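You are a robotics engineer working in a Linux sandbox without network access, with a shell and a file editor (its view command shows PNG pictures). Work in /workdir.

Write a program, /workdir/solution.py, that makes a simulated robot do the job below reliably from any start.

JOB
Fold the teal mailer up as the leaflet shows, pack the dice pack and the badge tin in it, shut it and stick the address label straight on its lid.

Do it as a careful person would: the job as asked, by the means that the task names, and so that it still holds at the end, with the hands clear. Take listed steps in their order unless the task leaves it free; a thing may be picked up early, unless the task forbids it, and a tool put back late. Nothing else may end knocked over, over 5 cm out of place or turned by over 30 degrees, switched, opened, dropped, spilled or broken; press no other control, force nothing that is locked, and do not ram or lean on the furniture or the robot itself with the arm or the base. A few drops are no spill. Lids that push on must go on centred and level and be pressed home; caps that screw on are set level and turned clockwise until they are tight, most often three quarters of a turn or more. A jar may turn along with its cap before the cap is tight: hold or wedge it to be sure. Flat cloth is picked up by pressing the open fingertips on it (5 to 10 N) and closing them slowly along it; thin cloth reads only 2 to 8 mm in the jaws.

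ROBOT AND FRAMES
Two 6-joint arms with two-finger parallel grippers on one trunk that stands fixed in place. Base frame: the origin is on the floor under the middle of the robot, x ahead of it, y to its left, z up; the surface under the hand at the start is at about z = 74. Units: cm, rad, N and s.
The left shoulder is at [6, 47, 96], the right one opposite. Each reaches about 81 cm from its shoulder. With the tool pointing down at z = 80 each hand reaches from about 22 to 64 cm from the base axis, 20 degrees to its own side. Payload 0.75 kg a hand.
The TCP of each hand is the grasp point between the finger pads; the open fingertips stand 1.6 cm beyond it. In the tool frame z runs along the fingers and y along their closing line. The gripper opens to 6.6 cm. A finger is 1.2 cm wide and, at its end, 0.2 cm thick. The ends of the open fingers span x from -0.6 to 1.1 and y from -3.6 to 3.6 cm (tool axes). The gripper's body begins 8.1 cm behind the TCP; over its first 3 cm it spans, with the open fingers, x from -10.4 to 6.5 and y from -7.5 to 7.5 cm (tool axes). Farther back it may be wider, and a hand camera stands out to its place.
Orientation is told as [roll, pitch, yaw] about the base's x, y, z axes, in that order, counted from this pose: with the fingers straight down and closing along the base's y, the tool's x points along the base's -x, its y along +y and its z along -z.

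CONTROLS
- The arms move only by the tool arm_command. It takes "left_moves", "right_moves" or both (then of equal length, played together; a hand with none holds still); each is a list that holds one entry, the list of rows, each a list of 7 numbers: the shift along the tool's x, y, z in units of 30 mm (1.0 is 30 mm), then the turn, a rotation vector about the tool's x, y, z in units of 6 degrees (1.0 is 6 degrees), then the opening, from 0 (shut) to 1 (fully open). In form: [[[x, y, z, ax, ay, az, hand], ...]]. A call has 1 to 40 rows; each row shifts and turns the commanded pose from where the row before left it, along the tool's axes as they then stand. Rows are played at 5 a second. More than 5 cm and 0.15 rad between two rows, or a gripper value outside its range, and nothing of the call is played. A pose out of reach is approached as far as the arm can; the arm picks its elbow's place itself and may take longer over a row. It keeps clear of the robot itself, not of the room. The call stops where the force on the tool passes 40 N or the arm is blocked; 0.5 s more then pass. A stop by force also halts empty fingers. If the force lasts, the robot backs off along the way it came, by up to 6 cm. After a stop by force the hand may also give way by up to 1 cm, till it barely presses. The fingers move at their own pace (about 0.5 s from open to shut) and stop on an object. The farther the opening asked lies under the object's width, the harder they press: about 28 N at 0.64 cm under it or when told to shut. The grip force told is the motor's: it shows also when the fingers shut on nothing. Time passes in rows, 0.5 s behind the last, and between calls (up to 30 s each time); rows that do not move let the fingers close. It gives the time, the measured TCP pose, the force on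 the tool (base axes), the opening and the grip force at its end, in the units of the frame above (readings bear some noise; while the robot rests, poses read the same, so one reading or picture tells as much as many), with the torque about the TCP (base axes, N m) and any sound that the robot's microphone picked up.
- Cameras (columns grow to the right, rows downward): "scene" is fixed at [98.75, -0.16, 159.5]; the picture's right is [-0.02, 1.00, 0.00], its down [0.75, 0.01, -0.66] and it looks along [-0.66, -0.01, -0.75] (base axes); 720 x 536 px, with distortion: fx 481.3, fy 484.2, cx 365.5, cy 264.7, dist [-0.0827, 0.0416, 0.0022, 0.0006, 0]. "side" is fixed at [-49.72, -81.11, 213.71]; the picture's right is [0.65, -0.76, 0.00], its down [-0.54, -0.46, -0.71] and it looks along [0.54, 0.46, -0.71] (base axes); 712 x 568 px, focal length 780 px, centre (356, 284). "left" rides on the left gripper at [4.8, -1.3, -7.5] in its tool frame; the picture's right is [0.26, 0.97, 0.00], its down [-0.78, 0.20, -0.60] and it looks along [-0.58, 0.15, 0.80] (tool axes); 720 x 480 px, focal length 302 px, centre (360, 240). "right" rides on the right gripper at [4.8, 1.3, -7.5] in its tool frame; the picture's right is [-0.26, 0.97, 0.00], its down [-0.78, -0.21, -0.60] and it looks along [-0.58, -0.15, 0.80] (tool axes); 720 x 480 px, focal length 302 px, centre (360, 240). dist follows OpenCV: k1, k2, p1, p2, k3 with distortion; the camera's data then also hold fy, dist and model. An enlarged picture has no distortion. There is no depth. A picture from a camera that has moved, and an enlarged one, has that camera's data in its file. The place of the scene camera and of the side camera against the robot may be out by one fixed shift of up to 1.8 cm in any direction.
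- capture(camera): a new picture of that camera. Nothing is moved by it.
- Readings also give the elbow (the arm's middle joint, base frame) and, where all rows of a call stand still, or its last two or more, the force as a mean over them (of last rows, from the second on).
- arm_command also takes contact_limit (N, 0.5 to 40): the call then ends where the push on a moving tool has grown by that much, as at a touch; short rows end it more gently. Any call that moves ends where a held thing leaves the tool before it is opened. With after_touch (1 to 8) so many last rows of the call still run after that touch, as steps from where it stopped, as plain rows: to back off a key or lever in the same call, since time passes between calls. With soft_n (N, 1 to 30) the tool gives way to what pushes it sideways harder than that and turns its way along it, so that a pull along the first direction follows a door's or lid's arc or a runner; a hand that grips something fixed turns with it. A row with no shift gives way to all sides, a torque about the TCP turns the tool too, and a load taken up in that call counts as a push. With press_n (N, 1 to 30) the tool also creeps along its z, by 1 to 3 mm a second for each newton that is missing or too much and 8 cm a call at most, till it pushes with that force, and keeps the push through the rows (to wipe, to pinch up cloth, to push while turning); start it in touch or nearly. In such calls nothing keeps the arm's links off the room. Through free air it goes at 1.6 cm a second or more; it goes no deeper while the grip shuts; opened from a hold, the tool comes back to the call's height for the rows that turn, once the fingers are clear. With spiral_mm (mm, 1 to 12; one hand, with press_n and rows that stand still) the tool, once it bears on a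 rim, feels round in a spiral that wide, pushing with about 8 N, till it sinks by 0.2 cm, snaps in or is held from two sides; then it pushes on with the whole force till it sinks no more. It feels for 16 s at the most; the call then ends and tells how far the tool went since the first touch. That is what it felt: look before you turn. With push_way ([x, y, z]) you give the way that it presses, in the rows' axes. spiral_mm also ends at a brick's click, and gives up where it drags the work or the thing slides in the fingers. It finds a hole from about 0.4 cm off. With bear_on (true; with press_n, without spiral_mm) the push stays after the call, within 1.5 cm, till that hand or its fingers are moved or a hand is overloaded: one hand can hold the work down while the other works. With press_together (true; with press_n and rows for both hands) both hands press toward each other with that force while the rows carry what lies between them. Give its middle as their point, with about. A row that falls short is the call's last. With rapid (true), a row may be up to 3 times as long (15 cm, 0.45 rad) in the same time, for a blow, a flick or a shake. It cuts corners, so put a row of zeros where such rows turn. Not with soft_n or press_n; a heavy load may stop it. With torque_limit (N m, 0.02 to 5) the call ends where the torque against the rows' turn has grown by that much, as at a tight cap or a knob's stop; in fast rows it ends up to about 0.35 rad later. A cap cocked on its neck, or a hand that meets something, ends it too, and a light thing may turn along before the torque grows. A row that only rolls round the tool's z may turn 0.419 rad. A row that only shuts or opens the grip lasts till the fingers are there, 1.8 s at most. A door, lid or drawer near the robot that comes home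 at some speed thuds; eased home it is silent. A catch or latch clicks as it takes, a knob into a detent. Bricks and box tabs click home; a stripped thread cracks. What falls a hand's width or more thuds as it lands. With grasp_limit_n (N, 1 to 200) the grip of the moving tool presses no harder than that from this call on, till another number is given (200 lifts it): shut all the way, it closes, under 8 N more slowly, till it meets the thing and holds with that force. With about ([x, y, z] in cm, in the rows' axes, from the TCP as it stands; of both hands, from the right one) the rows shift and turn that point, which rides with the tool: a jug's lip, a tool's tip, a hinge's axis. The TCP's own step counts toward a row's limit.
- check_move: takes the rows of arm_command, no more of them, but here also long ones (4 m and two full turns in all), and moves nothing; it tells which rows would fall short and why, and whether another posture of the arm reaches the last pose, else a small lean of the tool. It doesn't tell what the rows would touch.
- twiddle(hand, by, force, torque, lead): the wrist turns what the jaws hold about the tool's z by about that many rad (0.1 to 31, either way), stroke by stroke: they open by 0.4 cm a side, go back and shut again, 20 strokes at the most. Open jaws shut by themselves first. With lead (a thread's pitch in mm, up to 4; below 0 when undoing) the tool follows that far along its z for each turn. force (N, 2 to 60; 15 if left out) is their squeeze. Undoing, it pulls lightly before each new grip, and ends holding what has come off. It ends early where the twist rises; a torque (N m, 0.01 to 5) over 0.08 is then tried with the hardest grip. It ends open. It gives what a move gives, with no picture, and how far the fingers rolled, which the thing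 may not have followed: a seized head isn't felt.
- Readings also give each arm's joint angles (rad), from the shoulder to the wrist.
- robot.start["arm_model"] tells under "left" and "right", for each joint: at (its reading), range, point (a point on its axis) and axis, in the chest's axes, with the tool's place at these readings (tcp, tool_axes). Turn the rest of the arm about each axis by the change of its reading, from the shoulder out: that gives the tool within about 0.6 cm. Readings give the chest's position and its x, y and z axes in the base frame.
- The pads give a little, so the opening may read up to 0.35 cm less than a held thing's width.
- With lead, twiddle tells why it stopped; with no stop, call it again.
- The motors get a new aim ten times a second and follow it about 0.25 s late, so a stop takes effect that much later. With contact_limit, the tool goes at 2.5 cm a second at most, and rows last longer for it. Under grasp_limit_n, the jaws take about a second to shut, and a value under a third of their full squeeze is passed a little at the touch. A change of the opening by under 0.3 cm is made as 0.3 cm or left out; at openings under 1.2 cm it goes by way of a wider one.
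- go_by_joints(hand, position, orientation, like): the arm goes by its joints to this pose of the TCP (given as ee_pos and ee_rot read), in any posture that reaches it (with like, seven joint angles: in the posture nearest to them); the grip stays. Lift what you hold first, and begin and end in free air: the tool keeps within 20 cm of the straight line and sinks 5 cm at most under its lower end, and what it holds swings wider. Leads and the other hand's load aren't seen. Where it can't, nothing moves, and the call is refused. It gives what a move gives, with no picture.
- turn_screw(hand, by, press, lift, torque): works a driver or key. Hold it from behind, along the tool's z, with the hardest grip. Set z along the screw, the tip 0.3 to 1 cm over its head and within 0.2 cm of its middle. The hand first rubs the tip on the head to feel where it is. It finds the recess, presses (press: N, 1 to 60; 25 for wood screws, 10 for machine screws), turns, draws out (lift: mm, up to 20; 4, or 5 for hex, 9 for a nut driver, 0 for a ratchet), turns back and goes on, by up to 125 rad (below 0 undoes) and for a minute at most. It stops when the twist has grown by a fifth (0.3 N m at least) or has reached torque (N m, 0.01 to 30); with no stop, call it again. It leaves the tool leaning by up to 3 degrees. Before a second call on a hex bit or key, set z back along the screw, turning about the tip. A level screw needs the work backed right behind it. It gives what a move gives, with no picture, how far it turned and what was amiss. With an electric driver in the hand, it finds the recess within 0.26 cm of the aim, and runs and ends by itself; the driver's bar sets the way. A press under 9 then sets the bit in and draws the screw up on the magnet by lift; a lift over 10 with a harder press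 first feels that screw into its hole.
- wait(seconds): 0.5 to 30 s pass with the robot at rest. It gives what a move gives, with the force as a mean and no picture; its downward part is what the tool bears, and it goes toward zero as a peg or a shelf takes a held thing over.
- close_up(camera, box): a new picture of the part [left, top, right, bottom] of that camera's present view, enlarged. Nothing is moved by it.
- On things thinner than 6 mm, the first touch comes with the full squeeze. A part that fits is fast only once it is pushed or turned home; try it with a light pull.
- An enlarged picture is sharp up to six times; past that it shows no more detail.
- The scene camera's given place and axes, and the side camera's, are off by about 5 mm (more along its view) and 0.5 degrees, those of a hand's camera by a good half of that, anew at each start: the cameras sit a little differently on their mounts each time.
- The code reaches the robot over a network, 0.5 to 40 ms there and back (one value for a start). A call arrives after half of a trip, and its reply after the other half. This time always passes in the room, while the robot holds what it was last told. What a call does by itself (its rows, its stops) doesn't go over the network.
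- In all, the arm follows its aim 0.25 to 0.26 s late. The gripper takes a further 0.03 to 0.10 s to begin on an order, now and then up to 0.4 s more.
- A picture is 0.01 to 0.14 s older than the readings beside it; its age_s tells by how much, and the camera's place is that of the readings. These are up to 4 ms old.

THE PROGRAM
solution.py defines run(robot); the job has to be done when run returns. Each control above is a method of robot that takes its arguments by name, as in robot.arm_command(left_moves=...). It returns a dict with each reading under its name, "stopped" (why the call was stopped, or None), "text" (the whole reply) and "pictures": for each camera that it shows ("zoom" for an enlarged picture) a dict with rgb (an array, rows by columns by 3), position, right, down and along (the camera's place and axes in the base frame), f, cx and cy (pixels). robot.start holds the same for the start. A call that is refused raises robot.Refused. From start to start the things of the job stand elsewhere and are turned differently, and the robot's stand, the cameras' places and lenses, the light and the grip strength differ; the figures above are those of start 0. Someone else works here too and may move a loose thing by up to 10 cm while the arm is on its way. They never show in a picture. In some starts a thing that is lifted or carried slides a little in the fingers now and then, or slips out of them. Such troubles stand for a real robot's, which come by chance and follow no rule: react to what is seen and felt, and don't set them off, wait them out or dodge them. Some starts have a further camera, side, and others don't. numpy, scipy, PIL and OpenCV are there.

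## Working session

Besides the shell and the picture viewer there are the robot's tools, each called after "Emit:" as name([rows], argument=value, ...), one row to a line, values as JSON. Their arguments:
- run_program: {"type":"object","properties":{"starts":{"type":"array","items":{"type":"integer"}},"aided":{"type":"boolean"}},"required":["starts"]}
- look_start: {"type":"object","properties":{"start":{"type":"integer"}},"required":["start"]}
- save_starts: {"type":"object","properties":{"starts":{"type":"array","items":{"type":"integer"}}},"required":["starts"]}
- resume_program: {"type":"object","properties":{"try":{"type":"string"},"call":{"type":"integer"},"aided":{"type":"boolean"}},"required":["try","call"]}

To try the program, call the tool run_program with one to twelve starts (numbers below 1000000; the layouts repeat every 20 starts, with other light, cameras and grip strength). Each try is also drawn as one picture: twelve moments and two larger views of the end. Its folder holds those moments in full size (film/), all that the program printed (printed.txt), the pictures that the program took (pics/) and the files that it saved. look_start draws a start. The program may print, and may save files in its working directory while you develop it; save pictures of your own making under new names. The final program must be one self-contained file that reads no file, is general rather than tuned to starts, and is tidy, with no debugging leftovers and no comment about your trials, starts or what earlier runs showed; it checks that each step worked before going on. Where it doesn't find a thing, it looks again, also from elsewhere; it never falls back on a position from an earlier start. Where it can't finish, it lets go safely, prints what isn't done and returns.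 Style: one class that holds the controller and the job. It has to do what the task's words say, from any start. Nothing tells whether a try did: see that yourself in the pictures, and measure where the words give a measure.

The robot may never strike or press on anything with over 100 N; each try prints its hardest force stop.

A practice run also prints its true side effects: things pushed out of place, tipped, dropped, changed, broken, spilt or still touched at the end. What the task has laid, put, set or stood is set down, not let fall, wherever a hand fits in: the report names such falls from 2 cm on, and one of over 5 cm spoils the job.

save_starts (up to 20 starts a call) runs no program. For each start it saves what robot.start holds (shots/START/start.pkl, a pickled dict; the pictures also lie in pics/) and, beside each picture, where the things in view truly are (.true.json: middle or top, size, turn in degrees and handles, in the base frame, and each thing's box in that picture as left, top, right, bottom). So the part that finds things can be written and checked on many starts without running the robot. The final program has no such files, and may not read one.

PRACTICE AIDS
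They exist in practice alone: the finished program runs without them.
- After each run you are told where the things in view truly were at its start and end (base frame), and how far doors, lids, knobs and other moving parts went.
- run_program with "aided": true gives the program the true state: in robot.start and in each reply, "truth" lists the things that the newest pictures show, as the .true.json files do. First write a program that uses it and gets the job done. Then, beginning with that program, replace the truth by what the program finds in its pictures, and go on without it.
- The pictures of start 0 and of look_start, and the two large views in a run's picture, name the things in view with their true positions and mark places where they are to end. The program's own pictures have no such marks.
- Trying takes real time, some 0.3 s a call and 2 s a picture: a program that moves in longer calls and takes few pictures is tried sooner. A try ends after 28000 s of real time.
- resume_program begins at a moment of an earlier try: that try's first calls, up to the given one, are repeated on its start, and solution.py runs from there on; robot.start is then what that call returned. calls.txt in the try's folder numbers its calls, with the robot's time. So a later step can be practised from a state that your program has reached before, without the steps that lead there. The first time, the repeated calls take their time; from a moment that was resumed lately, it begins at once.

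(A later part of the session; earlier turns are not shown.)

Emit:
resume_program(try="131_start96", call=184, aided=true)

```text
start 96: the program ran to its end; ended at 601 s after 51 calls; force stops 0; side effects: none; picture: runs/134_start96/film.png
truly, at the start (base frame, cm): teal mailer middle [33.5, 6.7, 74.1], turned -95.0 degrees; dice pack middle [35.8, 42.8, 74.9], turned -21.0 degrees; teal mailer inside top [33.8, 6.7, 74.3], turned -95.0 degrees; badge tin middle [61.4, 44.0, 74.8], turned -141.0 degrees; address label middle [37.2, -42.1, 81.5], turned -81.0 degrees; teal mailer right outer wall middle [32.4, -5.6, 74.1], turned to -0.0 degrees (shut 90.0, open 0.0); teal mailer right back ear middle [40.7, -5.3, 74.1], turned to 0.0 degrees (shut 90.0, open 0.0); teal mailer right wall top middle [32.1, -8.8, 74.1], turned to 0.0 degrees (shut 90.0, open 0.0); teal mailer right inner wall middle [31.9, -12.1, 74.1], turned to 0.0 degrees (shut 90.0, open 0.0); teal mailer right front ear middle [24.3, -3.9, 74.1], turned to -0.0 degrees (shut 90.0, open 0.0); teal mailer back wall middle [41.8, 6.0, 74.1], turned to -0.0 degrees (shut 90.0, open 0.0); teal mailer right lid wing middle [49.1, -5.0, 74.1], turned to 0.0 degrees (shut 90.0, open 0.0); teal mailer front wall middle [25.2, 7.4, 74.1], turned to 0.0 degrees (shut 90.0, open 0.0); teal mailer lid middle [49.9, 5.3, 74.1], turned to -0.0 degrees (shut 90.0, open 0.0); teal mailer left inner wall middle [35.0, 25.4, 74.1], turned to 0.0 degrees (shut 90.0, open 0.0); teal mailer left wall top middle [34.8, 22.2, 74.1], turned to 0.0 degrees (shut 90.0, open 0.0)
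truly, at the end (base frame, cm): teal mailer middle [38.6, 0.5, 74.1], turned -90.0 degrees; dice pack middle [35.8, 42.8, 74.9], turned -21.0 degrees; teal mailer inside top [39.0, 0.5, 74.3], turned -90.0 degrees; badge tin middle [61.4, 44.0, 74.8], turned -141.0 degrees; address label middle [37.2, -42.1, 81.5], turned -81.0 degrees; teal mailer left lid wing middle [44.2, 10.9, 85.3], turned to 2.3 degrees (shut 90.0, open 0.0); teal mailer right lid wing middle [44.4, -9.8, 85.3], turned to 0.3 degrees (shut 90.0, open 0.0); teal mailer left wall top middle [38.6, 9.5, 80.0], turned to 92.1 degrees (shut 90.0, open 0.0); teal mailer right inner wall middle [38.8, -18.3, 74.3], turned to 0.1 degrees (shut 90.0, open 0.0); teal mailer right front ear middle [32.2, -10.6, 76.9], turned to -27.9 degrees (shut 90.0, open 0.0); label feeder middle [42.0, -41.4, 77.7], turned -81.0 degrees; teal mailer left front ear middle [35.5, 9.5, 77.0], turned to 89.5 degrees (shut 90.0, open 0.0); teal mailer right wall top middle [38.7, -15.1, 74.2], turned to 1.0 degrees (shut 90.0, open 0.0); teal mailer left outer wall middle [38.5, 9.8, 77.1], turned to 89.5 degrees (shut 90.0, open 0.0); teal mailer tuck flap middle [44.6, 0.5, 93.1], turned to 0.1 degrees (shut 90.0, open 0.0); teal mailer left inner wall middle [38.6, 9.1, 77.1], turned to 87.2 degrees (shut 90.0, open 0.0)
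truly, parts that move: teal mailer right outer wall turns from 90 (shut) to 0 (open) degrees: -0 at the start, -0 to 0.6 on the way, 0.6 at the end; teal mailer right back ear turns from 90 (shut) to 0 (open) degrees: 0 at the start, -38.2 to 0 on the way, -38 at the end; teal mailer right wall top turns from 90 (shut) to 0 (open) degrees: 0 at the start, 0 to 1.2 on the way, 1 at the end; teal mailer right inner wall turns from 90 (shut) to 0 (open) degrees: 0 at the start, 0 to 0.2 on the way, 0.1 at the end; teal mailer right front ear turns from 90 (shut) to 0 (open) degrees: -0 at the start, -28.1 to -0 on the way, -27.9 at the end; teal mailer back wall turns from 90 (shut) to 0 (open) degrees: -0 at the start, -0 to 88.2 on the way, 88.2 at the end; teal mailer right lid wing turns from 90 (shut) to 0 (open) degrees: 0 at the start, 0 to 0.3 on the way, 0.3 at the end; teal mailer front wall turns from 90 (shut) to 0 (open) degrees: 0 at the start, 0 to 90 on the way, 89.1 at the end
```

```bash
cd /workdir && dev/l . | cut -c1-200; dev/rd . 184 200 L | grep pry;  python3 dev/dr.py 3 2>&1 | grep -E "=-|rows" | head -20
```

```text
/workdir/runs/134_start96
== 6 raising the left wall @184 t=467 cpu=0
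197 pry_side [-0.1 0.0 -0.7] 252 97 4 | low 11/12
204 leave [-0.1 0 -0.1] 268 96 4 | lbe 81/90 low 49/48
212 leave [0 -0.1 0.1] 284 97 5 | lbe 79/81 low 46/48 lwt 45/41
== 7 locking the left wall @212 t=525 cpu=4
220 CLICK roll_side<lock_side<_run_code
227 leave [0.1 -0.1 0.2] 244 91 2 | bw 86/88 lbe 82/89 low 90/90 lwt 93/92 liw 94/87
PRINT The mailer is folded packed shut and labelled.
END 235 t 601.0
185 pry_side 468 | L w6.61 F 9 -6 -3 @ -15.1 -6.9 16.0 e -0.1 -0.0 -0.0
187 pry 472 | L w4.65 F -8 9 3 @ -21.6 -0.3 -0.1 e 0.1 -0.3 -0.1
188 pry 474 | L w4.65 F 0 6 8 @ -21.6 -0.2 -0.1 e 0.1 -0.2 -0.1
189 pry 477 | L w4.58 F 9 -5 -8 @ -23.1 0.1 5.1 e -0.0 0.1 0.1
191 pry 480 | L w4.69 F -8 10 4 @ -21.6 -0.4 -0.1 e 0.1 -0.4 -0.1
192 pry 481 | L w4.65 F -10 10 11 @ -21.5 -0.3 -0.1 e 0.2 -0.3 -0.1
193 pry 484 | L w4.58 F 0 -0 5 @ -23.1 0.0 5.2 e 0.0 0.0 0.2
194 pry_side 485 | L w4.58 F 1 -1 5 @ -23.1 0.0 5.1 e -0.0 0.0 0.1
3 pick<pack:1381 14 l.fing/leaflet=-0.3@6
rows 4697
```

```bash
cd /workdir && dev/mk; rm -rf /tmp/src_135; cp -r src /tmp/src_135
```

```text
(no output)
```

Emit:
run_program(starts=[88,89,90,91,92,93,94,95,196,197,198,199], aided=true)

```text
start 88: the program ran to its end; ended at 1128 s after 405 calls; force stops 0; side effects: none; picture: runs/135_start88/film.png
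truly, at the start (base frame, cm): teal mailer middle [32.4, -6.8, 74.1], turned -72.0 degrees; dice pack middle [41.3, 38.0, 74.9], turned 121.0 degrees; teal mailer inside top [32.8, -6.7, 74.3], turned -72.0 degrees; badge tin middle [61.4, 34.7, 74.8], turned 97.0 degrees; address label middle [53.5, -45.6, 81.5], turned -117.0 degrees; teal mailer left inner wall middle [26.6, 11.1, 74.1], turned to 0.0 degrees (shut 90.0, open 0.0); teal mailer left back ear middle [36.7, 6.6, 74.1], turned to 0.0 degrees (shut 90.0, open 0.0); teal mailer left lid wing middle [45.0, 8.2, 74.1], turned to 0.0 degrees (shut 90.0, open 0.0); teal mailer front wall middle [24.5, -9.3, 74.1], turned to 0.0 degrees (shut 90.0, open 0.0); teal mailer left wall top middle [27.6, 8.1, 74.1], turned to 0.0 degrees (shut 90.0, open 0.0); teal mailer right front ear middle [28.1, -20.1, 74.1], turned to -0.0 degrees (shut 90.0, open 0.0); teal mailer left outer wall middle [28.6, 4.9, 74.1], turned to -0.0 degrees (shut 90.0, open 0.0); teal mailer right outer wall middle [36.2, -18.5, 74.1], turned to -0.0 degrees (shut 90.0, open 0.0); teal mailer right wall top middle [37.2, -21.6, 74.1], turned to 0.0 degrees (shut 90.0, open 0.0); teal mailer left front ear middle [21.1, 1.5, 74.1], turned to -0.0 degrees (shut 90.0, open 0.0); teal mailer back wall middle [40.4, -4.2, 74.1], turned to -0.0 degrees (shut 90.0, open 0.0)
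truly, at the end (base frame, cm): teal mailer middle [38.0, 1.7, 74.1], turned -93.0 degrees; dice pack middle [37.8, 5.3, 75.2], turned -2.0 degrees; teal mailer inside top [38.4, 1.6, 74.3], turned -93.0 degrees; badge tin middle [37.5, -1.1, 75.1], turned 76.0 degrees; address label middle [37.8, -0.2, 80.0], turned -93.0 degrees; teal mailer left wall top middle [38.4, 10.7, 80.0], turned to 92.7 degrees (shut 90.0, open 0.0); teal mailer left front ear middle [35.3, 10.8, 77.0], turned to 89.5 degrees (shut 90.0, open 0.0); teal mailer left outer wall middle [38.4, 11.0, 77.1], turned to 89.5 degrees (shut 90.0, open 0.0); teal mailer right wall top middle [37.6, -7.4, 80.0], turned to 92.9 degrees (shut 90.0, open 0.0); teal mailer left inner wall middle [38.4, 10.3, 77.1], turned to 86.6 degrees (shut 90.0, open 0.0); teal mailer left lid wing middle [38.4, 9.5, 77.7], turned to 99.7 degrees (shut 90.0, open 0.0); teal mailer left back ear middle [41.4, 10.5, 76.9], turned to 89.5 degrees (shut 90.0, open 0.0); teal mailer right outer wall middle [37.6, -7.7, 77.1], turned to 89.5 degrees (shut 90.0, open 0.0); teal mailer right inner wall middle [37.6, -7.0, 77.1], turned to 86.4 degrees (shut 90.0, open 0.0); teal mailer right lid wing middle [37.7, -6.2, 77.7], turned to 99.9 degrees (shut 90.0, open 0.0); teal mailer right back ear middle [40.5, -7.5, 76.9], turned to 89.5 degrees (shut 90.0, open 0.0)
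truly, parts that move: teal mailer left inner wall turns from 90 (shut) to 0 (open) degrees: 0 at the start, -0.1 to 111 on the way, 86.6 at the end; teal mailer left back ear turns from 90 (shut) to 0 (open) degrees: 0 at the start, -77.2 to 143.7 on the way, 89.5 at the end; teal mailer left lid wing turns from 90 (shut) to 0 (open) degrees: 0 at the start, -4.9 to 172 on the way, 99.7 at the end; teal mailer front wall turns from 90 (shut) to 0 (open) degrees: 0 at the start, 0 to 160.3 on the way, 89.4 at the end; teal mailer left wall top turns from 90 (shut) to 0 (open) degrees: 0 at the start, -0.4 to 94.8 on the way, 92.7 at the end; teal mailer right front ear turns from 90 (shut) to 0 (open) degrees: -0 at the start, -69.8 to 163.8 on the way, 89.5 at the end; teal mailer left outer wall turns from 90 (shut) to 0 (open) degrees: -0 at the start, -0 to 90.4 on the way, 89.5 at the end; teal mailer right outer wall turns from 90 (shut) to 0 (open) degrees: -0 at the start, -2.6 to 90.5 on the way, 89.5 at the end

start 89: the program ran to its end; ended at 1141 s after 400 calls; force stops 0; side effects: none; picture: runs/135_start89/film.png
truly, at the start (base frame, cm): teal mailer middle [26.7, 5.5, 74.1], turned -69.0 degrees; dice pack middle [59.0, 33.5, 74.9], turned 150.0 degrees; teal mailer inside top [27.1, 5.6, 74.3], turned -69.0 degrees; badge tin middle [47.9, 32.9, 74.8], turned -176.0 degrees; address label middle [58.4, -42.9, 81.5], turned -69.0 degrees; teal mailer right wall top middle [32.3, -9.1, 74.1], turned to 0.0 degrees (shut 90.0, open 0.0); teal mailer right outer wall middle [31.2, -6.0, 74.1], turned to -0.0 degrees (shut 90.0, open 0.0); teal mailer right inner wall middle [33.5, -12.1, 74.1], turned to 0.0 degrees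 (shut 90.0, open 0.0); teal mailer right back ear middle [38.5, -2.2, 74.1], turned to 0.0 degrees (shut 90.0, open 0.0); teal mailer right front ear middle [23.2, -8.1, 74.1], turned to -0.0 degrees (shut 90.0, open 0.0); teal mailer right lid wing middle [45.9, 1.8, 74.1], turned to 0.0 degrees (shut 90.0, open 0.0); teal mailer left lid wing middle [38.4, 21.1, 74.1], turned to 0.0 degrees (shut 90.0, open 0.0); teal mailer back wall middle [34.5, 8.5, 74.1], turned to -0.0 degrees (shut 90.0, open 0.0); teal mailer left back ear middle [30.2, 19.0, 74.1], turned to 0.0 degrees (shut 90.0, open 0.0); teal mailer front wall middle [18.9, 2.4, 74.1], turned to 0.0 degrees (shut 90.0, open 0.0); teal mailer lid middle [42.1, 11.5, 74.1], turned to -0.0 degrees (shut 90.0, open 0.0)
truly, at the end (base frame, cm): teal mailer middle [37.8, 2.1, 74.1], turned -93.0 degrees; dice pack middle [37.4, 5.6, 75.2], turned 177.0 degrees; teal mailer inside top [38.2, 2.1, 74.3], turned -93.0 degrees; badge tin middle [37.0, -0.7, 75.1], turned 143.0 degrees; address label middle [37.3, 0.4, 80.0], turned -93.0 degrees; teal mailer left wall top middle [38.2, 11.1, 80.0], turned to 93.1 degrees (shut 90.0, open 0.0); teal mailer left front ear middle [35.2, 11.2, 77.0], turned to 89.5 degrees (shut 90.0, open 0.0); teal mailer left outer wall middle [38.2, 11.4, 77.1], turned to 89.5 degrees (shut 90.0, open 0.0); teal mailer left lid wing middle [38.3, 10.0, 77.7], turned to 98.2 degrees (shut 90.0, open 0.0); teal mailer left inner wall middle [38.2, 10.7, 77.1], turned to 86.2 degrees (shut 90.0, open 0.0); teal mailer right wall top middle [37.3, -6.9, 80.0], turned to 93.5 degrees (shut 90.0, open 0.0); teal mailer left back ear middle [41.2, 10.9, 76.9], turned to 89.5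 degrees (shut 90.0, open 0.0); teal mailer right outer wall middle [37.3, -7.3, 77.1], turned to 89.5 degrees (shut 90.0, open 0.0); teal mailer right front ear middle [34.3, -6.8, 77.0], turned to 89.5 degrees (shut 90.0, open 0.0); teal mailer right inner wall middle [37.4, -6.5, 77.1], turned to 85.8 degrees (shut 90.0, open 0.0); teal mailer right lid wing middle [37.5, -5.7, 77.7], turned to 100.1 degrees (shut 90.0, open 0.0)
truly, parts that move: teal mailer right wall top turns from 90 (shut) to 0 (open) degrees: 0 at the start, -0.7 to 98.7 on the way, 93.5 at the end; teal mailer right outer wall turns from 90 (shut) to 0 (open) degrees: -0 at the start, -2.8 to 90.5 on the way, 89.5 at the end; teal mailer right inner wall turns from 90 (shut) to 0 (open) degrees: 0 at the start, 0 to 108.1 on the way, 85.8 at the end; teal mailer right back ear turns from 90 (shut) to 0 (open) degrees: 0 at the start, -73.9 to 155.9 on the way, 89.5 at the end; teal mailer right front ear turns from 90 (shut) to 0 (open) degrees: -0 at the start, -69.3 to 162.2 on the way, 89.5 at the end; teal mailer right lid wing turns from 90 (shut) to 0 (open) degrees: 0 at the start, 0 to 172 on the way, 100.1 at the end; teal mailer left lid wing turns from 90 (shut) to 0 (open) degrees: 0 at the start, -5.4 to 169.6 on the way, 98.2 at the end; teal mailer back wall turns from 90 (shut) to 0 (open) degrees: -0 at the start, -0.1 to 161.4 on the way, 91 at the end

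start 90: the program ran to its end; ended at 1140 s after 397 calls; force stops 0; side effects: none; picture: runs/135_start90/film.png
truly, at the start (base frame, cm): teal mailer middle [29.0, -1.2, 74.1], turned -55.0 degrees; dice pack middle [65.1, 36.8, 74.9], turned -30.0 degrees; teal mailer inside top [29.4, -1.0, 74.3], turned -55.0 degrees; badge tin middle [55.4, 40.8, 74.8], turned 92.0 degrees; address label middle [34.9, -33.3, 81.5], turned -106.0 degrees; teal mailer left lid wing middle [36.7, 16.8, 74.1], turned to 0.0 degrees (shut 90.0, open 0.0); teal mailer tuck flap middle [49.0, 12.8, 74.1], turned to -0.0 degrees (shut 90.0, open 0.0); teal mailer lid middle [42.6, 8.3, 74.1], turned to -0.0 degrees (shut 90.0, open 0.0); teal mailer right front ear middle [28.8, -15.2, 74.1], turned to -0.0 degrees (shut 90.0, open 0.0); teal mailer front wall middle [22.2, -5.9, 74.1], turned to 0.0 degrees (shut 90.0, open 0.0); teal mailer left back ear middle [29.3, 12.8, 74.1], turned to 0.0 degrees (shut 90.0, open 0.0); teal mailer right outer wall middle [36.1, -11.3, 74.1], turned to -0.0 degrees (shut 90.0, open 0.0); teal mailer right wall top middle [38.0, -14.0, 74.1], turned to 0.0 degrees (shut 90.0, open 0.0); teal mailer right inner wall middle [39.8, -16.6, 74.1], turned to 0.0 degrees (shut 90.0, open 0.0); teal mailer right back ear middle [42.3, -5.8, 74.1], turned to 0.0 degrees (shut 90.0, open 0.0); teal mailer back wall middle [35.9, 3.6, 74.1], turned to -0.0 degrees (shut 90.0, open 0.0)
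truly, at the end (base frame, cm): teal mailer middle [37.5, 2.4, 74.1], turned -92.0 degrees; dice pack middle [37.1, 5.9, 75.2], turned -2.0 degrees; teal mailer inside top [37.9, 2.3, 74.3], turned -92.0 degrees; badge tin middle [37.2, -0.6, 75.1], turned 132.0 degrees; address label middle [37.0, 0.7, 80.0], turned -92.0 degrees; label feeder middle [39.5, -34.6, 77.7], turned -105.0 degrees; teal mailer left wall top middle [37.8, 11.4, 80.0], turned to 91.9 degrees (shut 90.0, open 0.0); teal mailer left front ear middle [34.8, 11.5, 77.0], turned to 89.5 degrees (shut 90.0, open 0.0); teal mailer left outer wall middle [37.8, 11.7, 77.1], turned to 89.5 degrees (shut 90.0, open 0.0); teal mailer left lid wing middle [37.9, 10.2, 77.7], turned to 100.0 degrees (shut 90.0, open 0.0); teal mailer left inner wall middle [37.8, 11.0, 77.1], turned to 87.4 degrees (shut 90.0, open 0.0); teal mailer right wall top middle [37.2, -6.7, 80.0], turned to 92.6 degrees (shut 90.0, open 0.0); teal mailer left back ear middle [40.8, 11.3, 76.9], turned to 89.5 degrees (shut 90.0, open 0.0); teal mailer right outer wall middle [37.2, -7.0, 77.1], turned to 89.5 degrees (shut 90.0, open 0.0); teal mailer right inner wall middle [37.2, -6.3, 77.1], turned to 86.7 degrees (shut 90.0, open 0.0); teal mailer right lid wing middle [37.3, -5.5, 77.7], turned to 100.1 degrees (shut 90.0, open 0.0)
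truly, parts that move: teal mailer left lid wing turns from 90 (shut) to 0 (open) degrees: 0 at the start, -4.4 to 172 on the way, 100 at the end; teal mailer tuck flap turns from 90 (shut) to 0 (open) degrees: -0 at the start, -0.9 to 116 on the way, 88.1 at the end; teal mailer lid turns from 90 (shut) to 0 (open) degrees: -0 at the start, -2.6 to 91.5 on the way, 91.5 at the end; teal mailer right front ear turns from 90 (shut) to 0 (open) degrees: -0 at the start, -59.4 to 161.2 on the way, 89.5 at the end; teal mailer front wall turns from 90 (shut) to 0 (open) degrees: 0 at the start, 0 to 157.2 on the way, 89.4 at the end; teal mailer left back ear turns from 90 (shut) to 0 (open) degrees: 0 at the start, -76.3 to 139 on the way, 89.5 at the end; teal mailer right outer wall turns from 90 (shut) to 0 (open) degrees: -0 at the start, -3.4 to 90.4 on the way, 89.5 at the end; teal mailer right wall top turns from 90 (shut) to 0 (open) degrees: 0 at the start, -0.7 to 98.3 on the way, 92.6 at the end

start 91: the program ran to its end; ended at 1295 s after 486 calls; force stops 0; side effects: none; picture: runs/135_start91/film.png
truly, at the start (base frame, cm): teal mailer middle [33.8, -10.4, 74.1], turned -67.0 degrees; dice pack middle [42.5, 27.6, 74.9], turned -16.0 degrees; teal mailer inside top [34.1, -10.3, 74.3], turned -67.0 degrees; badge tin middle [57.0, 22.4, 74.8], turned 125.0 degrees; address label middle [33.0, -58.3, 81.5], turned -80.0 degrees; teal mailer right wall top middle [39.9, -24.7, 74.1], turned to 0.0 degrees (shut 90.0, open 0.0); teal mailer right inner wall middle [41.2, -27.7, 74.1], turned to 0.0 degrees (shut 90.0, open 0.0); teal mailer right outer wall middle [38.6, -21.7, 74.1], turned to -0.0 degrees (shut 90.0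, open 0.0); teal mailer right front ear middle [30.7, -24.1, 74.1], turned to -0.0 degrees (shut 90.0, open 0.0); teal mailer right back ear middle [45.8, -17.6, 74.1], turned to 0.0 degrees (shut 90.0, open 0.0); teal mailer left wall top middle [27.6, 3.9, 74.1], turned to 0.0 degrees (shut 90.0, open 0.0); teal mailer left inner wall middle [26.4, 6.9, 74.1], turned to 0.0 degrees (shut 90.0, open 0.0); teal mailer left outer wall middle [28.9, 0.9, 74.1], turned to -0.0 degrees (shut 90.0, open 0.0); teal mailer right lid wing middle [53.1, -13.4, 74.1], turned to 0.0 degrees (shut 90.0, open 0.0); teal mailer front wall middle [26.1, -13.7, 74.1], turned to 0.0 degrees (shut 90.0, open 0.0); teal mailer back wall middle [41.5, -7.1, 74.1], turned to -0.0 degrees (shut 90.0, open 0.0)
truly, at the end (base frame, cm): teal mailer middle [38.3, 2.1, 74.1], turned -94.0 degrees; dice pack middle [37.9, 5.5, 75.2], turned 175.0 degrees; teal mailer inside top [38.7, 2.0, 74.3], turned -94.0 degrees; badge tin middle [38.8, -1.2, 75.1], turned 108.0 degrees; address label middle [38.4, 0.3, 80.0], turned -95.0 degrees; teal mailer left wall top middle [39.0, 11.1, 80.0], turned to 92.8 degrees (shut 90.0, open 0.0); teal mailer left front ear middle [35.9, 11.3, 77.0], turned to 89.5 degrees (shut 90.0, open 0.0); teal mailer left outer wall middle [39.0, 11.4, 77.1], turned to 89.5 degrees (shut 90.0, open 0.0); teal mailer right wall top middle [37.7, -6.9, 80.0], turned to 93.3 degrees (shut 90.0, open 0.0); teal mailer left inner wall middle [38.9, 10.7, 77.1], turned to 86.5 degrees (shut 90.0, open 0.0); teal mailer left lid wing middle [39.0, 9.9, 77.7], turned to 100.1 degrees (shut 90.0, open 0.0); teal mailer left back ear middle [41.9, 10.9, 76.9], turned to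 89.5 degrees (shut 90.0, open 0.0); lead plug middle [41.4, 38.6, 74.7], turned -90.0 degrees; teal mailer right outer wall middle [37.6, -7.3, 77.1], turned to 89.5 degrees (shut 90.0, open 0.0); teal mailer right front ear middle [34.6, -6.7, 77.0], turned to 89.5 degrees (shut 90.0, open 0.0); motor lead middle [29.1, 42.2, 74.3]
truly, parts that move: teal mailer right wall top turns from 90 (shut) to 0 (open) degrees: 0 at the start, -0.8 to 99 on the way, 93.3 at the end; teal mailer right inner wall turns from 90 (shut) to 0 (open) degrees: 0 at the start, 0 to 109.3 on the way, 86 at the end; teal mailer right outer wall turns from 90 (shut) to 0 (open) degrees: -0 at the start, -4.3 to 90.4 on the way, 89.5 at the end; teal mailer right front ear turns from 90 (shut) to 0 (open) degrees: -0 at the start, -65.4 to 166.3 on the way, 89.5 at the end; teal mailer right back ear turns from 90 (shut) to 0 (open) degrees: 0 at the start, -74.9 to 142.8 on the way, 89.5 at the end; teal mailer left wall top turns from 90 (shut) to 0 (open) degrees: 0 at the start, -0.5 to 94.8 on the way, 92.8 at the end; teal mailer left inner wall turns from 90 (shut) to 0 (open) degrees: 0 at the start, 0 to 109.4 on the way, 86.5 at the end; teal mailer left outer wall turns from 90 (shut) to 0 (open) degrees: -0 at the start, -0 to 90.4 on the way, 89.5 at the end

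start 92: the program ran to its end; ended at 1123 s after 391 calls; force stops 0; side effects: none; picture: runs/135_start92/film.png
truly, at the start (base frame, cm): teal mailer middle [25.9, -0.2, 74.1], turned -101.0 degrees; dice pack middle [37.2, 44.0, 74.9], turned 9.0 degrees; teal mailer inside top [26.3, -0.3, 74.3], turned -101.0 degrees; badge tin middle [55.6, 44.2, 74.8], turned 43.0 degrees; address label middle [53.5, -39.4, 81.5], turned -98.0 degrees; teal mailer back wall middle [34.1, -1.8, 74.1], turned to -0.0 degrees (shut 90.0, open 0.0); teal mailer right outer wall middle [23.5, -12.2, 74.1], turned to -0.0 degrees (shut 90.0, open 0.0); teal mailer right back ear middle [31.7, -13.0, 74.1], turned to 0.0 degrees (shut 90.0, open 0.0); teal mailer left inner wall middle [29.6, 18.3, 74.1], turned to 0.0 degrees (shut 90.0, open 0.0); teal mailer right wall top middle [22.8, -15.5, 74.1], turned to 0.0 degrees (shut 90.0, open 0.0); teal mailer left wall top middle [29.0, 15.1, 74.1], turned to 0.0 degrees (shut 90.0, open 0.0); teal mailer front wall middle [17.7, 1.5, 74.1], turned to -0.0 degrees (shut 90.0, open 0.0); teal mailer right inner wall middle [22.2, -18.6, 74.1], turned to 0.0 degrees (shut 90.0, open 0.0); teal mailer lid middle [42.1, -3.5, 74.1], turned to -0.0 degrees (shut 90.0, open 0.0); teal mailer right lid wing middle [40.1, -13.6, 74.1], turned to 0.0 degrees (shut 90.0, open 0.0); teal mailer left outer wall middle [28.3, 11.9, 74.1], turned to -0.0 degrees (shut 90.0, open 0.0)
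truly, at the end (base frame, cm): teal mailer middle [37.8, 2.2, 74.1], turned -93.0 degrees; dice pack middle [37.9, 5.7, 75.2], turned 177.0 degrees; teal mailer inside top [38.2, 2.1, 74.3], turned -93.0 degrees; badge tin middle [37.4, -0.6, 75.1], turned 77.0 degrees; address label middle [38.0, 0.3, 80.0], turned -93.0 degrees; teal mailer left wall top middle [38.3, 11.2, 80.0], turned to 93.0 degrees (shut 90.0, open 0.0); teal mailer left front ear middle [35.2, 11.3, 77.0], turned to 89.5 degrees (shut 90.0, open 0.0); teal mailer left outer wall middle [38.3, 11.5, 77.1], turned to 89.5 degrees (shut 90.0, open 0.0); teal mailer left lid wing middle [38.3, 10.0, 77.7], turned to 99.8 degrees (shut 90.0, open 0.0); teal mailer left inner wall middle [38.2, 10.8, 77.1], turned to 86.3 degrees (shut 90.0, open 0.0); teal mailer right wall top middle [37.3, -6.9, 80.0], turned to 93.6 degrees (shut 90.0, open 0.0); teal mailer left back ear middle [41.2, 11.0, 76.9], turned to 89.5 degrees (shut 90.0, open 0.0); teal mailer right outer wall middle [37.2, -7.2, 77.1], turned to 89.5 degrees (shut 90.0, open 0.0); teal mailer right inner wall middle [37.3, -6.5, 77.1], turned to 85.7 degrees (shut 90.0, open 0.0); teal mailer right lid wing middle [37.4, -5.7, 77.7], turned to 100.0 degrees (shut 90.0, open 0.0); teal mailer lid middle [37.8, 2.2, 79.8], turned to 91.5 degrees (shut 90.0, open 0.0)
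truly, parts that move: teal mailer back wall turns from 90 (shut) to 0 (open) degrees: -0 at the start, -0.1 to 162.2 on the way, 91 at the end; teal mailer right outer wall turns from 90 (shut) to 0 (open) degrees: -0 at the start, -2.8 to 90.4 on the way, 89.5 at the end; teal mailer right back ear turns from 90 (shut) to 0 (open) degrees: 0 at the start, -76.9 to 147.4 on the way, 89.5 at the end; teal mailer left inner wall turns from 90 (shut) to 0 (open) degrees: 0 at the start, -0.1 to 111.1 on the way, 86.3 at the end; teal mailer right wall top turns from 90 (shut) to 0 (open) degrees: 0 at the start, -0.8 to 99 on the way, 93.6 at the end; teal mailer left wall top turns from 90 (shut) to 0 (open) degrees: 0 at the start, -0.4 to 94.6 on the way, 93 at the end; teal mailer front wall turns from 90 (shut) to 0 (open) degrees: -0 at the start, -0 to 160 on the way, 89.4 at the end; teal mailer right inner wall turns from 90 (shut) to 0 (open) degrees: 0 at the start, 0 to 110.4 on the way, 85.7 at the end

start 93: the program ran to its end; ended at 1110 s after 388 calls; force stops 0; side effects: none; picture: runs/135_start93/film.png
truly, at the start (base frame, cm): teal mailer middle [29.9, 2.8, 74.1], turned -116.0 degrees; dice pack middle [37.8, 39.6, 74.9], turned 93.0 degrees; teal mailer inside top [30.2, 2.7, 74.3], turned -116.0 degrees; badge tin middle [64.3, 34.8, 74.8], turned 91.0 degrees; address label middle [43.0, -32.9, 81.5], turned -124.0 degrees; teal mailer left inner wall middle [38.1, 19.7, 74.1], turned to 0.0 degrees (shut 90.0, open 0.0); teal mailer right outer wall middle [24.5, -8.2, 74.1], turned to -0.0 degrees (shut 90.0, open 0.0); teal mailer right back ear middle [32.3, -11.0, 74.1], turned to 0.0 degrees (shut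 90.0, open 0.0); teal mailer left wall top middle [36.7, 16.8, 74.1], turned to 0.0 degrees (shut 90.0, open 0.0); teal mailer right wall top middle [23.1, -11.2, 74.1], turned to 0.0 degrees (shut 90.0, open 0.0); teal mailer right inner wall middle [21.6, -14.1, 74.1], turned to 0.0 degrees (shut 90.0, open 0.0); teal mailer left outer wall middle [35.3, 13.9, 74.1], turned to -0.0 degrees (shut 90.0, open 0.0); teal mailer right front ear middle [17.5, -3.8, 74.1], turned to -0.0 degrees (shut 90.0, open 0.0); teal mailer back wall middle [37.4, -0.8, 74.1], turned to -0.0 degrees (shut 90.0, open 0.0); teal mailer left front ear middle [27.5, 16.7, 74.1], turned to -0.0 degrees (shut 90.0, open 0.0); teal mailer right lid wing middle [40.3, -13.7, 74.1], turned to 0.0 degrees (shut 90.0, open 0.0)
truly, at the end (base frame, cm): teal mailer middle [39.2, 2.5, 74.1], turned -89.0 degrees; dice pack middle [38.6, 6.0, 75.2], turned 1.0 degrees; teal mailer inside top [39.6, 2.5, 74.3], turned -89.0 degrees; address label middle [38.8, 0.9, 80.0], turned -89.0 degrees; teal mailer left wall top middle [39.0, 11.5, 80.0], turned to 92.7 degrees (shut 90.0, open 0.0); teal mailer left front ear middle [35.9, 11.5, 77.0], turned to 89.5 degrees (shut 90.0, open 0.0); teal mailer left outer wall middle [39.0, 11.9, 77.1], turned to 89.5 degrees (shut 90.0, open 0.0); teal mailer left lid wing middle [39.1, 10.3, 77.7], turned to 99.9 degrees (shut 90.0, open 0.0); teal mailer left inner wall middle [39.0, 11.2, 77.1], turned to 86.6 degrees (shut 90.0, open 0.0); teal mailer left back ear middle [41.9, 11.6, 76.9], turned to 89.5 degrees (shut 90.0, open 0.0); label feeder middle [47.0, -35.6, 77.7], turned -124.0 degrees; teal mailer right wall top middle [39.4, -6.5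, 80.0], turned to 93.4 degrees (shut 90.0, open 0.0); teal mailer lid middle [39.2, 2.5, 79.8], turned to 91.5 degrees (shut 90.0, open 0.0); teal mailer right outer wall middle [39.4, -6.8, 77.1], turned to 89.5 degrees (shut 90.0, open 0.0); teal mailer right inner wall middle [39.3, -6.1, 77.1], turned to 85.9 degrees (shut 90.0, open 0.0); teal mailer right lid wing middle [39.4, -5.3, 77.7], turned to 100.0 degrees (shut 90.0, open 0.0)
truly, parts that move: teal mailer left inner wall turns from 90 (shut) to 0 (open) degrees: 0 at the start, 0 to 111.3 on the way, 86.6 at the end; teal mailer right outer wall turns from 90 (shut) to 0 (open) degrees: -0 at the start, -3.7 to 90.5 on the way, 89.5 at the end; teal mailer right back ear turns from 90 (shut) to 0 (open) degrees: 0 at the start, -77.8 to 145.2 on the way, 89.5 at the end; teal mailer left wall top turns from 90 (shut) to 0 (open) degrees: 0 at the start, -0.5 to 94.8 on the way, 92.7 at the end; teal mailer right wall top turns from 90 (shut) to 0 (open) degrees: 0 at the start, -0.8 to 98.8 on the way, 93.4 at the end; teal mailer right inner wall turns from 90 (shut) to 0 (open) degrees: 0 at the start, -1.3 to 109.6 on the way, 85.9 at the end; teal mailer left outer wall turns from 90 (shut) to 0 (open) degrees: -0 at the start, -0 to 90.4 on the way, 89.5 at the end; teal mailer right front ear turns from 90 (shut) to 0 (open) degrees: -0 at the start, -60.3 to 166.4 on the way, 89.5 at the end

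start 94: the program ran to its end; ended at 1088 s after 390 calls; force stops 0; side effects: none; picture: runs/135_start94/film.png
truly, at the start (base frame, cm): teal mailer middle [32.6, 1.7, 74.1], turned -103.0 degrees; dice pack middle [39.8, 39.2, 74.9], turned -36.0 degrees; teal mailer inside top [33.0, 1.6, 74.3], turned -103.0 degrees; badge tin middle [49.3, 39.2, 74.8], turned -11.0 degrees; address label middle [34.6, -36.4, 81.5], turned -88.0 degrees; teal mailer right back ear middle [38.1, -11.1, 74.1], turned to 0.0 degrees (shut 90.0, open 0.0); teal mailer right outer wall middle [29.9, -10.3, 74.1], turned to -0.0 degrees (shut 90.0, open 0.0); teal mailer back wall middle [40.7, -0.1, 74.1], turned to -0.0 degrees (shut 90.0, open 0.0); teal mailer right wall top middle [29.2, -13.5, 74.1], turned to 0.0 degrees (shut 90.0, open 0.0); teal mailer right inner wall middle [28.5, -16.6, 74.1], turned to 0.0 degrees (shut 90.0, open 0.0); teal mailer right lid wing middle [46.5, -12.0, 74.1], turned to 0.0 degrees (shut 90.0, open 0.0); teal mailer right front ear middle [22.1, -7.6, 74.1], turned to -0.0 degrees (shut 90.0, open 0.0); teal mailer lid middle [48.7, -1.9, 74.1], turned to -0.0 degrees (shut 90.0, open 0.0); teal mailer front wall middle [24.4, 3.5, 74.1], turned to 0.0 degrees (shut 90.0, open 0.0); teal mailer left inner wall middle [36.7, 20.1, 74.1], turned to 0.0 degrees (shut 90.0, open 0.0); teal mailer left back ear middle [43.0, 11.0, 74.1], turned to 0.0 degrees (shut 90.0, open 0.0)
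truly, at the end (base frame, cm): teal mailer middle [37.7, 2.2, 74.1], turned -91.0 degrees; dice pack middle [37.2, 5.6, 75.2], turned 179.0 degrees; teal mailer inside top [38.1, 2.2, 74.3], turned -91.0 degrees; badge tin middle [37.1, -0.9, 75.1], turned -72.0 degrees; address label middle [37.5, 0.2, 80.0], turned -92.0 degrees; label feeder middle [39.4, -36.3, 77.7], turned -88.0 degrees; teal mailer left wall top middle [37.9, 11.3, 80.0], turned to 92.2 degrees (shut 90.0, open 0.0); teal mailer left front ear middle [34.8, 11.3, 77.0], turned to 89.5 degrees (shut 90.0, open 0.0); teal mailer left outer wall middle [37.9, 11.6, 77.1], turned to 89.5 degrees (shut 90.0, open 0.0); teal mailer left inner wall middle [37.9, 10.9, 77.1], turned to 87.1 degrees (shut 90.0, open 0.0); teal mailer left lid wing middle [38.0, 10.1, 77.7], turned to 100.2 degrees (shut 90.0, open 0.0); teal mailer right wall top middle [37.5, -6.8, 80.0], turned to 93.7 degrees (shut 90.0, open 0.0); teal mailer left back ear middle [40.9, 11.2, 76.9], turned to 89.5 degrees (shut 90.0, open 0.0); teal mailer right front ear middle [34.4, -6.7, 77.0], turned to 89.5 degrees (shut 90.0, open 0.0); teal mailer right outer wall middle [37.5, -7.1, 77.1], turned to 89.6 degrees (shut 90.0, open 0.0); teal mailer right inner wall middle [37.5, -6.4, 77.1], turned to 85.6 degrees (shut 90.0, open 0.0)
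truly, parts that move: teal mailer right back ear turns from 90 (shut) to 0 (open) degrees: 0 at the start, -77.1 to 141.8 on the way, 89.5 at the end; teal mailer right outer wall turns from 90 (shut) to 0 (open) degrees: -0 at the start, -1.8 to 90.4 on the way, 89.6 at the end; teal mailer back wall turns from 90 (shut) to 0 (open) degrees: -0 at the start, -0.1 to 162.2 on the way, 91.1 at the end; teal mailer right wall top turns from 90 (shut) to 0 (open) degrees: 0 at the start, -0.7 to 99 on the way, 93.7 at the end; teal mailer right inner wall turns from 90 (shut) to 0 (open) degrees: 0 at the start, 0 to 109.8 on the way, 85.6 at the end; teal mailer right lid wing turns from 90 (shut) to 0 (open) degrees: 0 at the start, 0 to 172 on the way, 99.9 at the end; teal mailer right front ear turns from 90 (shut) to 0 (open) degrees: -0 at the start, -60 to 161.4 on the way, 89.5 at the end; teal mailer lid turns from 90 (shut) to 0 (open) degrees: -0 at the start, -5.3 to 91.5 on the way, 91.5 at the end

start 95: the program ran to its end; ended at 1153 s after 410 calls; force stops 0; side effects: none; picture: runs/135_start95/film.png
truly, at the start (base frame, cm): teal mailer middle [31.8, -5.1, 74.1], turned -112.0 degrees; dice pack middle [36.4, 32.5, 74.9], turned 113.0 degrees; teal mailer inside top [32.1, -5.2, 74.3], turned -112.0 degrees; badge tin middle [55.5, 29.1, 74.8], turned 66.0 degrees; address label middle [41.0, -41.6, 81.5], turned -119.0 degrees; teal mailer left front ear middle [28.5, 8.6, 74.1], turned to -0.0 degrees (shut 90.0, open 0.0); teal mailer right outer wall middle [27.1, -16.4, 74.1], turned to -0.0 degrees (shut 90.0, open 0.0); teal mailer left inner wall middle [38.9, 12.4, 74.1], turned to 0.0 degrees (shut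 90.0, open 0.0); teal mailer left wall top middle [37.7, 9.4, 74.1], turned to 0.0 degrees (shut 90.0, open 0.0); teal mailer right back ear middle [35.1, -18.7, 74.1], turned to 0.0 degrees (shut 90.0, open 0.0); teal mailer right wall top middle [25.9, -19.5, 74.1], turned to 0.0 degrees (shut 90.0, open 0.0); teal mailer left outer wall middle [36.4, 6.3, 74.1], turned to -0.0 degrees (shut 90.0, open 0.0); teal mailer right inner wall middle [24.6, -22.5, 74.1], turned to 0.0 degrees (shut 90.0, open 0.0); teal mailer back wall middle [39.5, -8.2, 74.1], turned to -0.0 degrees (shut 90.0, open 0.0); teal mailer right front ear middle [19.9, -12.5, 74.1], turned to -0.0 degrees (shut 90.0, open 0.0); teal mailer right lid wing middle [43.2, -20.9, 74.1], turned to 0.0 degrees (shut 90.0, open 0.0)
truly, at the end (base frame, cm): teal mailer middle [36.9, 2.3, 74.1], turned -92.0 degrees; dice pack middle [36.8, 5.8, 75.2], turned -2.0 degrees; teal mailer inside top [37.3, 2.3, 74.3], turned -92.0 degrees; badge tin middle [36.5, -0.6, 75.1], turned 5.0 degrees; address label middle [37.0, 0.5, 80.0], turned -93.0 degrees; teal mailer left wall top middle [37.3, 11.3, 80.0], turned to 93.2 degrees (shut 90.0, open 0.0); teal mailer left front ear middle [34.2, 11.4, 77.0], turned to 89.5 degrees (shut 90.0, open 0.0); teal mailer left outer wall middle [37.3, 11.7, 77.1], turned to 89.5 degrees (shut 90.0, open 0.0); teal mailer left lid wing middle [37.3, 10.1, 77.7], turned to 99.8 degrees (shut 90.0, open 0.0); teal mailer left inner wall middle [37.3, 10.9, 77.1], turned to 86.1 degrees (shut 90.0, open 0.0); teal mailer right wall top middle [36.6, -6.7, 80.0], turned to 93.7 degrees (shut 90.0, open 0.0); teal mailer left back ear middle [40.3, 11.2, 76.9],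 turned to 89.5 degrees (shut 90.0, open 0.0); teal mailer right outer wall middle [36.6, -7.0, 77.1], turned to 89.5 degrees (shut 90.0, open 0.0); teal mailer right front ear middle [33.6, -6.6, 77.0], turned to 89.5 degrees (shut 90.0, open 0.0); teal mailer right inner wall middle [36.6, -6.3, 77.1], turned to 85.6 degrees (shut 90.0, open 0.0); teal mailer right lid wing middle [36.8, -5.6, 77.7], turned to 98.8 degrees (shut 90.0, open 0.0)
truly, parts that move: teal mailer left front ear turns from 90 (shut) to 0 (open) degrees: -0 at the start, -69 to 157.3 on the way, 89.5 at the end; teal mailer right outer wall turns from 90 (shut) to 0 (open) degrees: -0 at the start, -2.8 to 90.5 on the way, 89.5 at the end; teal mailer left inner wall turns from 90 (shut) to 0 (open) degrees: 0 at the start, 0 to 108.2 on the way, 86.1 at the end; teal mailer left wall top turns from 90 (shut) to 0 (open) degrees: 0 at the start, -0.5 to 98.7 on the way, 93.2 at the end; teal mailer right back ear turns from 90 (shut) to 0 (open) degrees: 0 at the start, -77.6 to 145.4 on the way, 89.5 at the end; teal mailer right wall top turns from 90 (shut) to 0 (open) degrees: 0 at the start, -0.7 to 99 on the way, 93.7 at the end; teal mailer left outer wall turns from 90 (shut) to 0 (open) degrees: -0 at the start, -0 to 90.4 on the way, 89.5 at the end; teal mailer right inner wall turns from 90 (shut) to 0 (open) degrees: 0 at the start, 0 to 109.2 on the way, 85.6 at the end

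start 196: the program ran to its end; ended at 1118 s after 398 calls; force stops 0; side effects: none; picture: runs/135_start196/film.png
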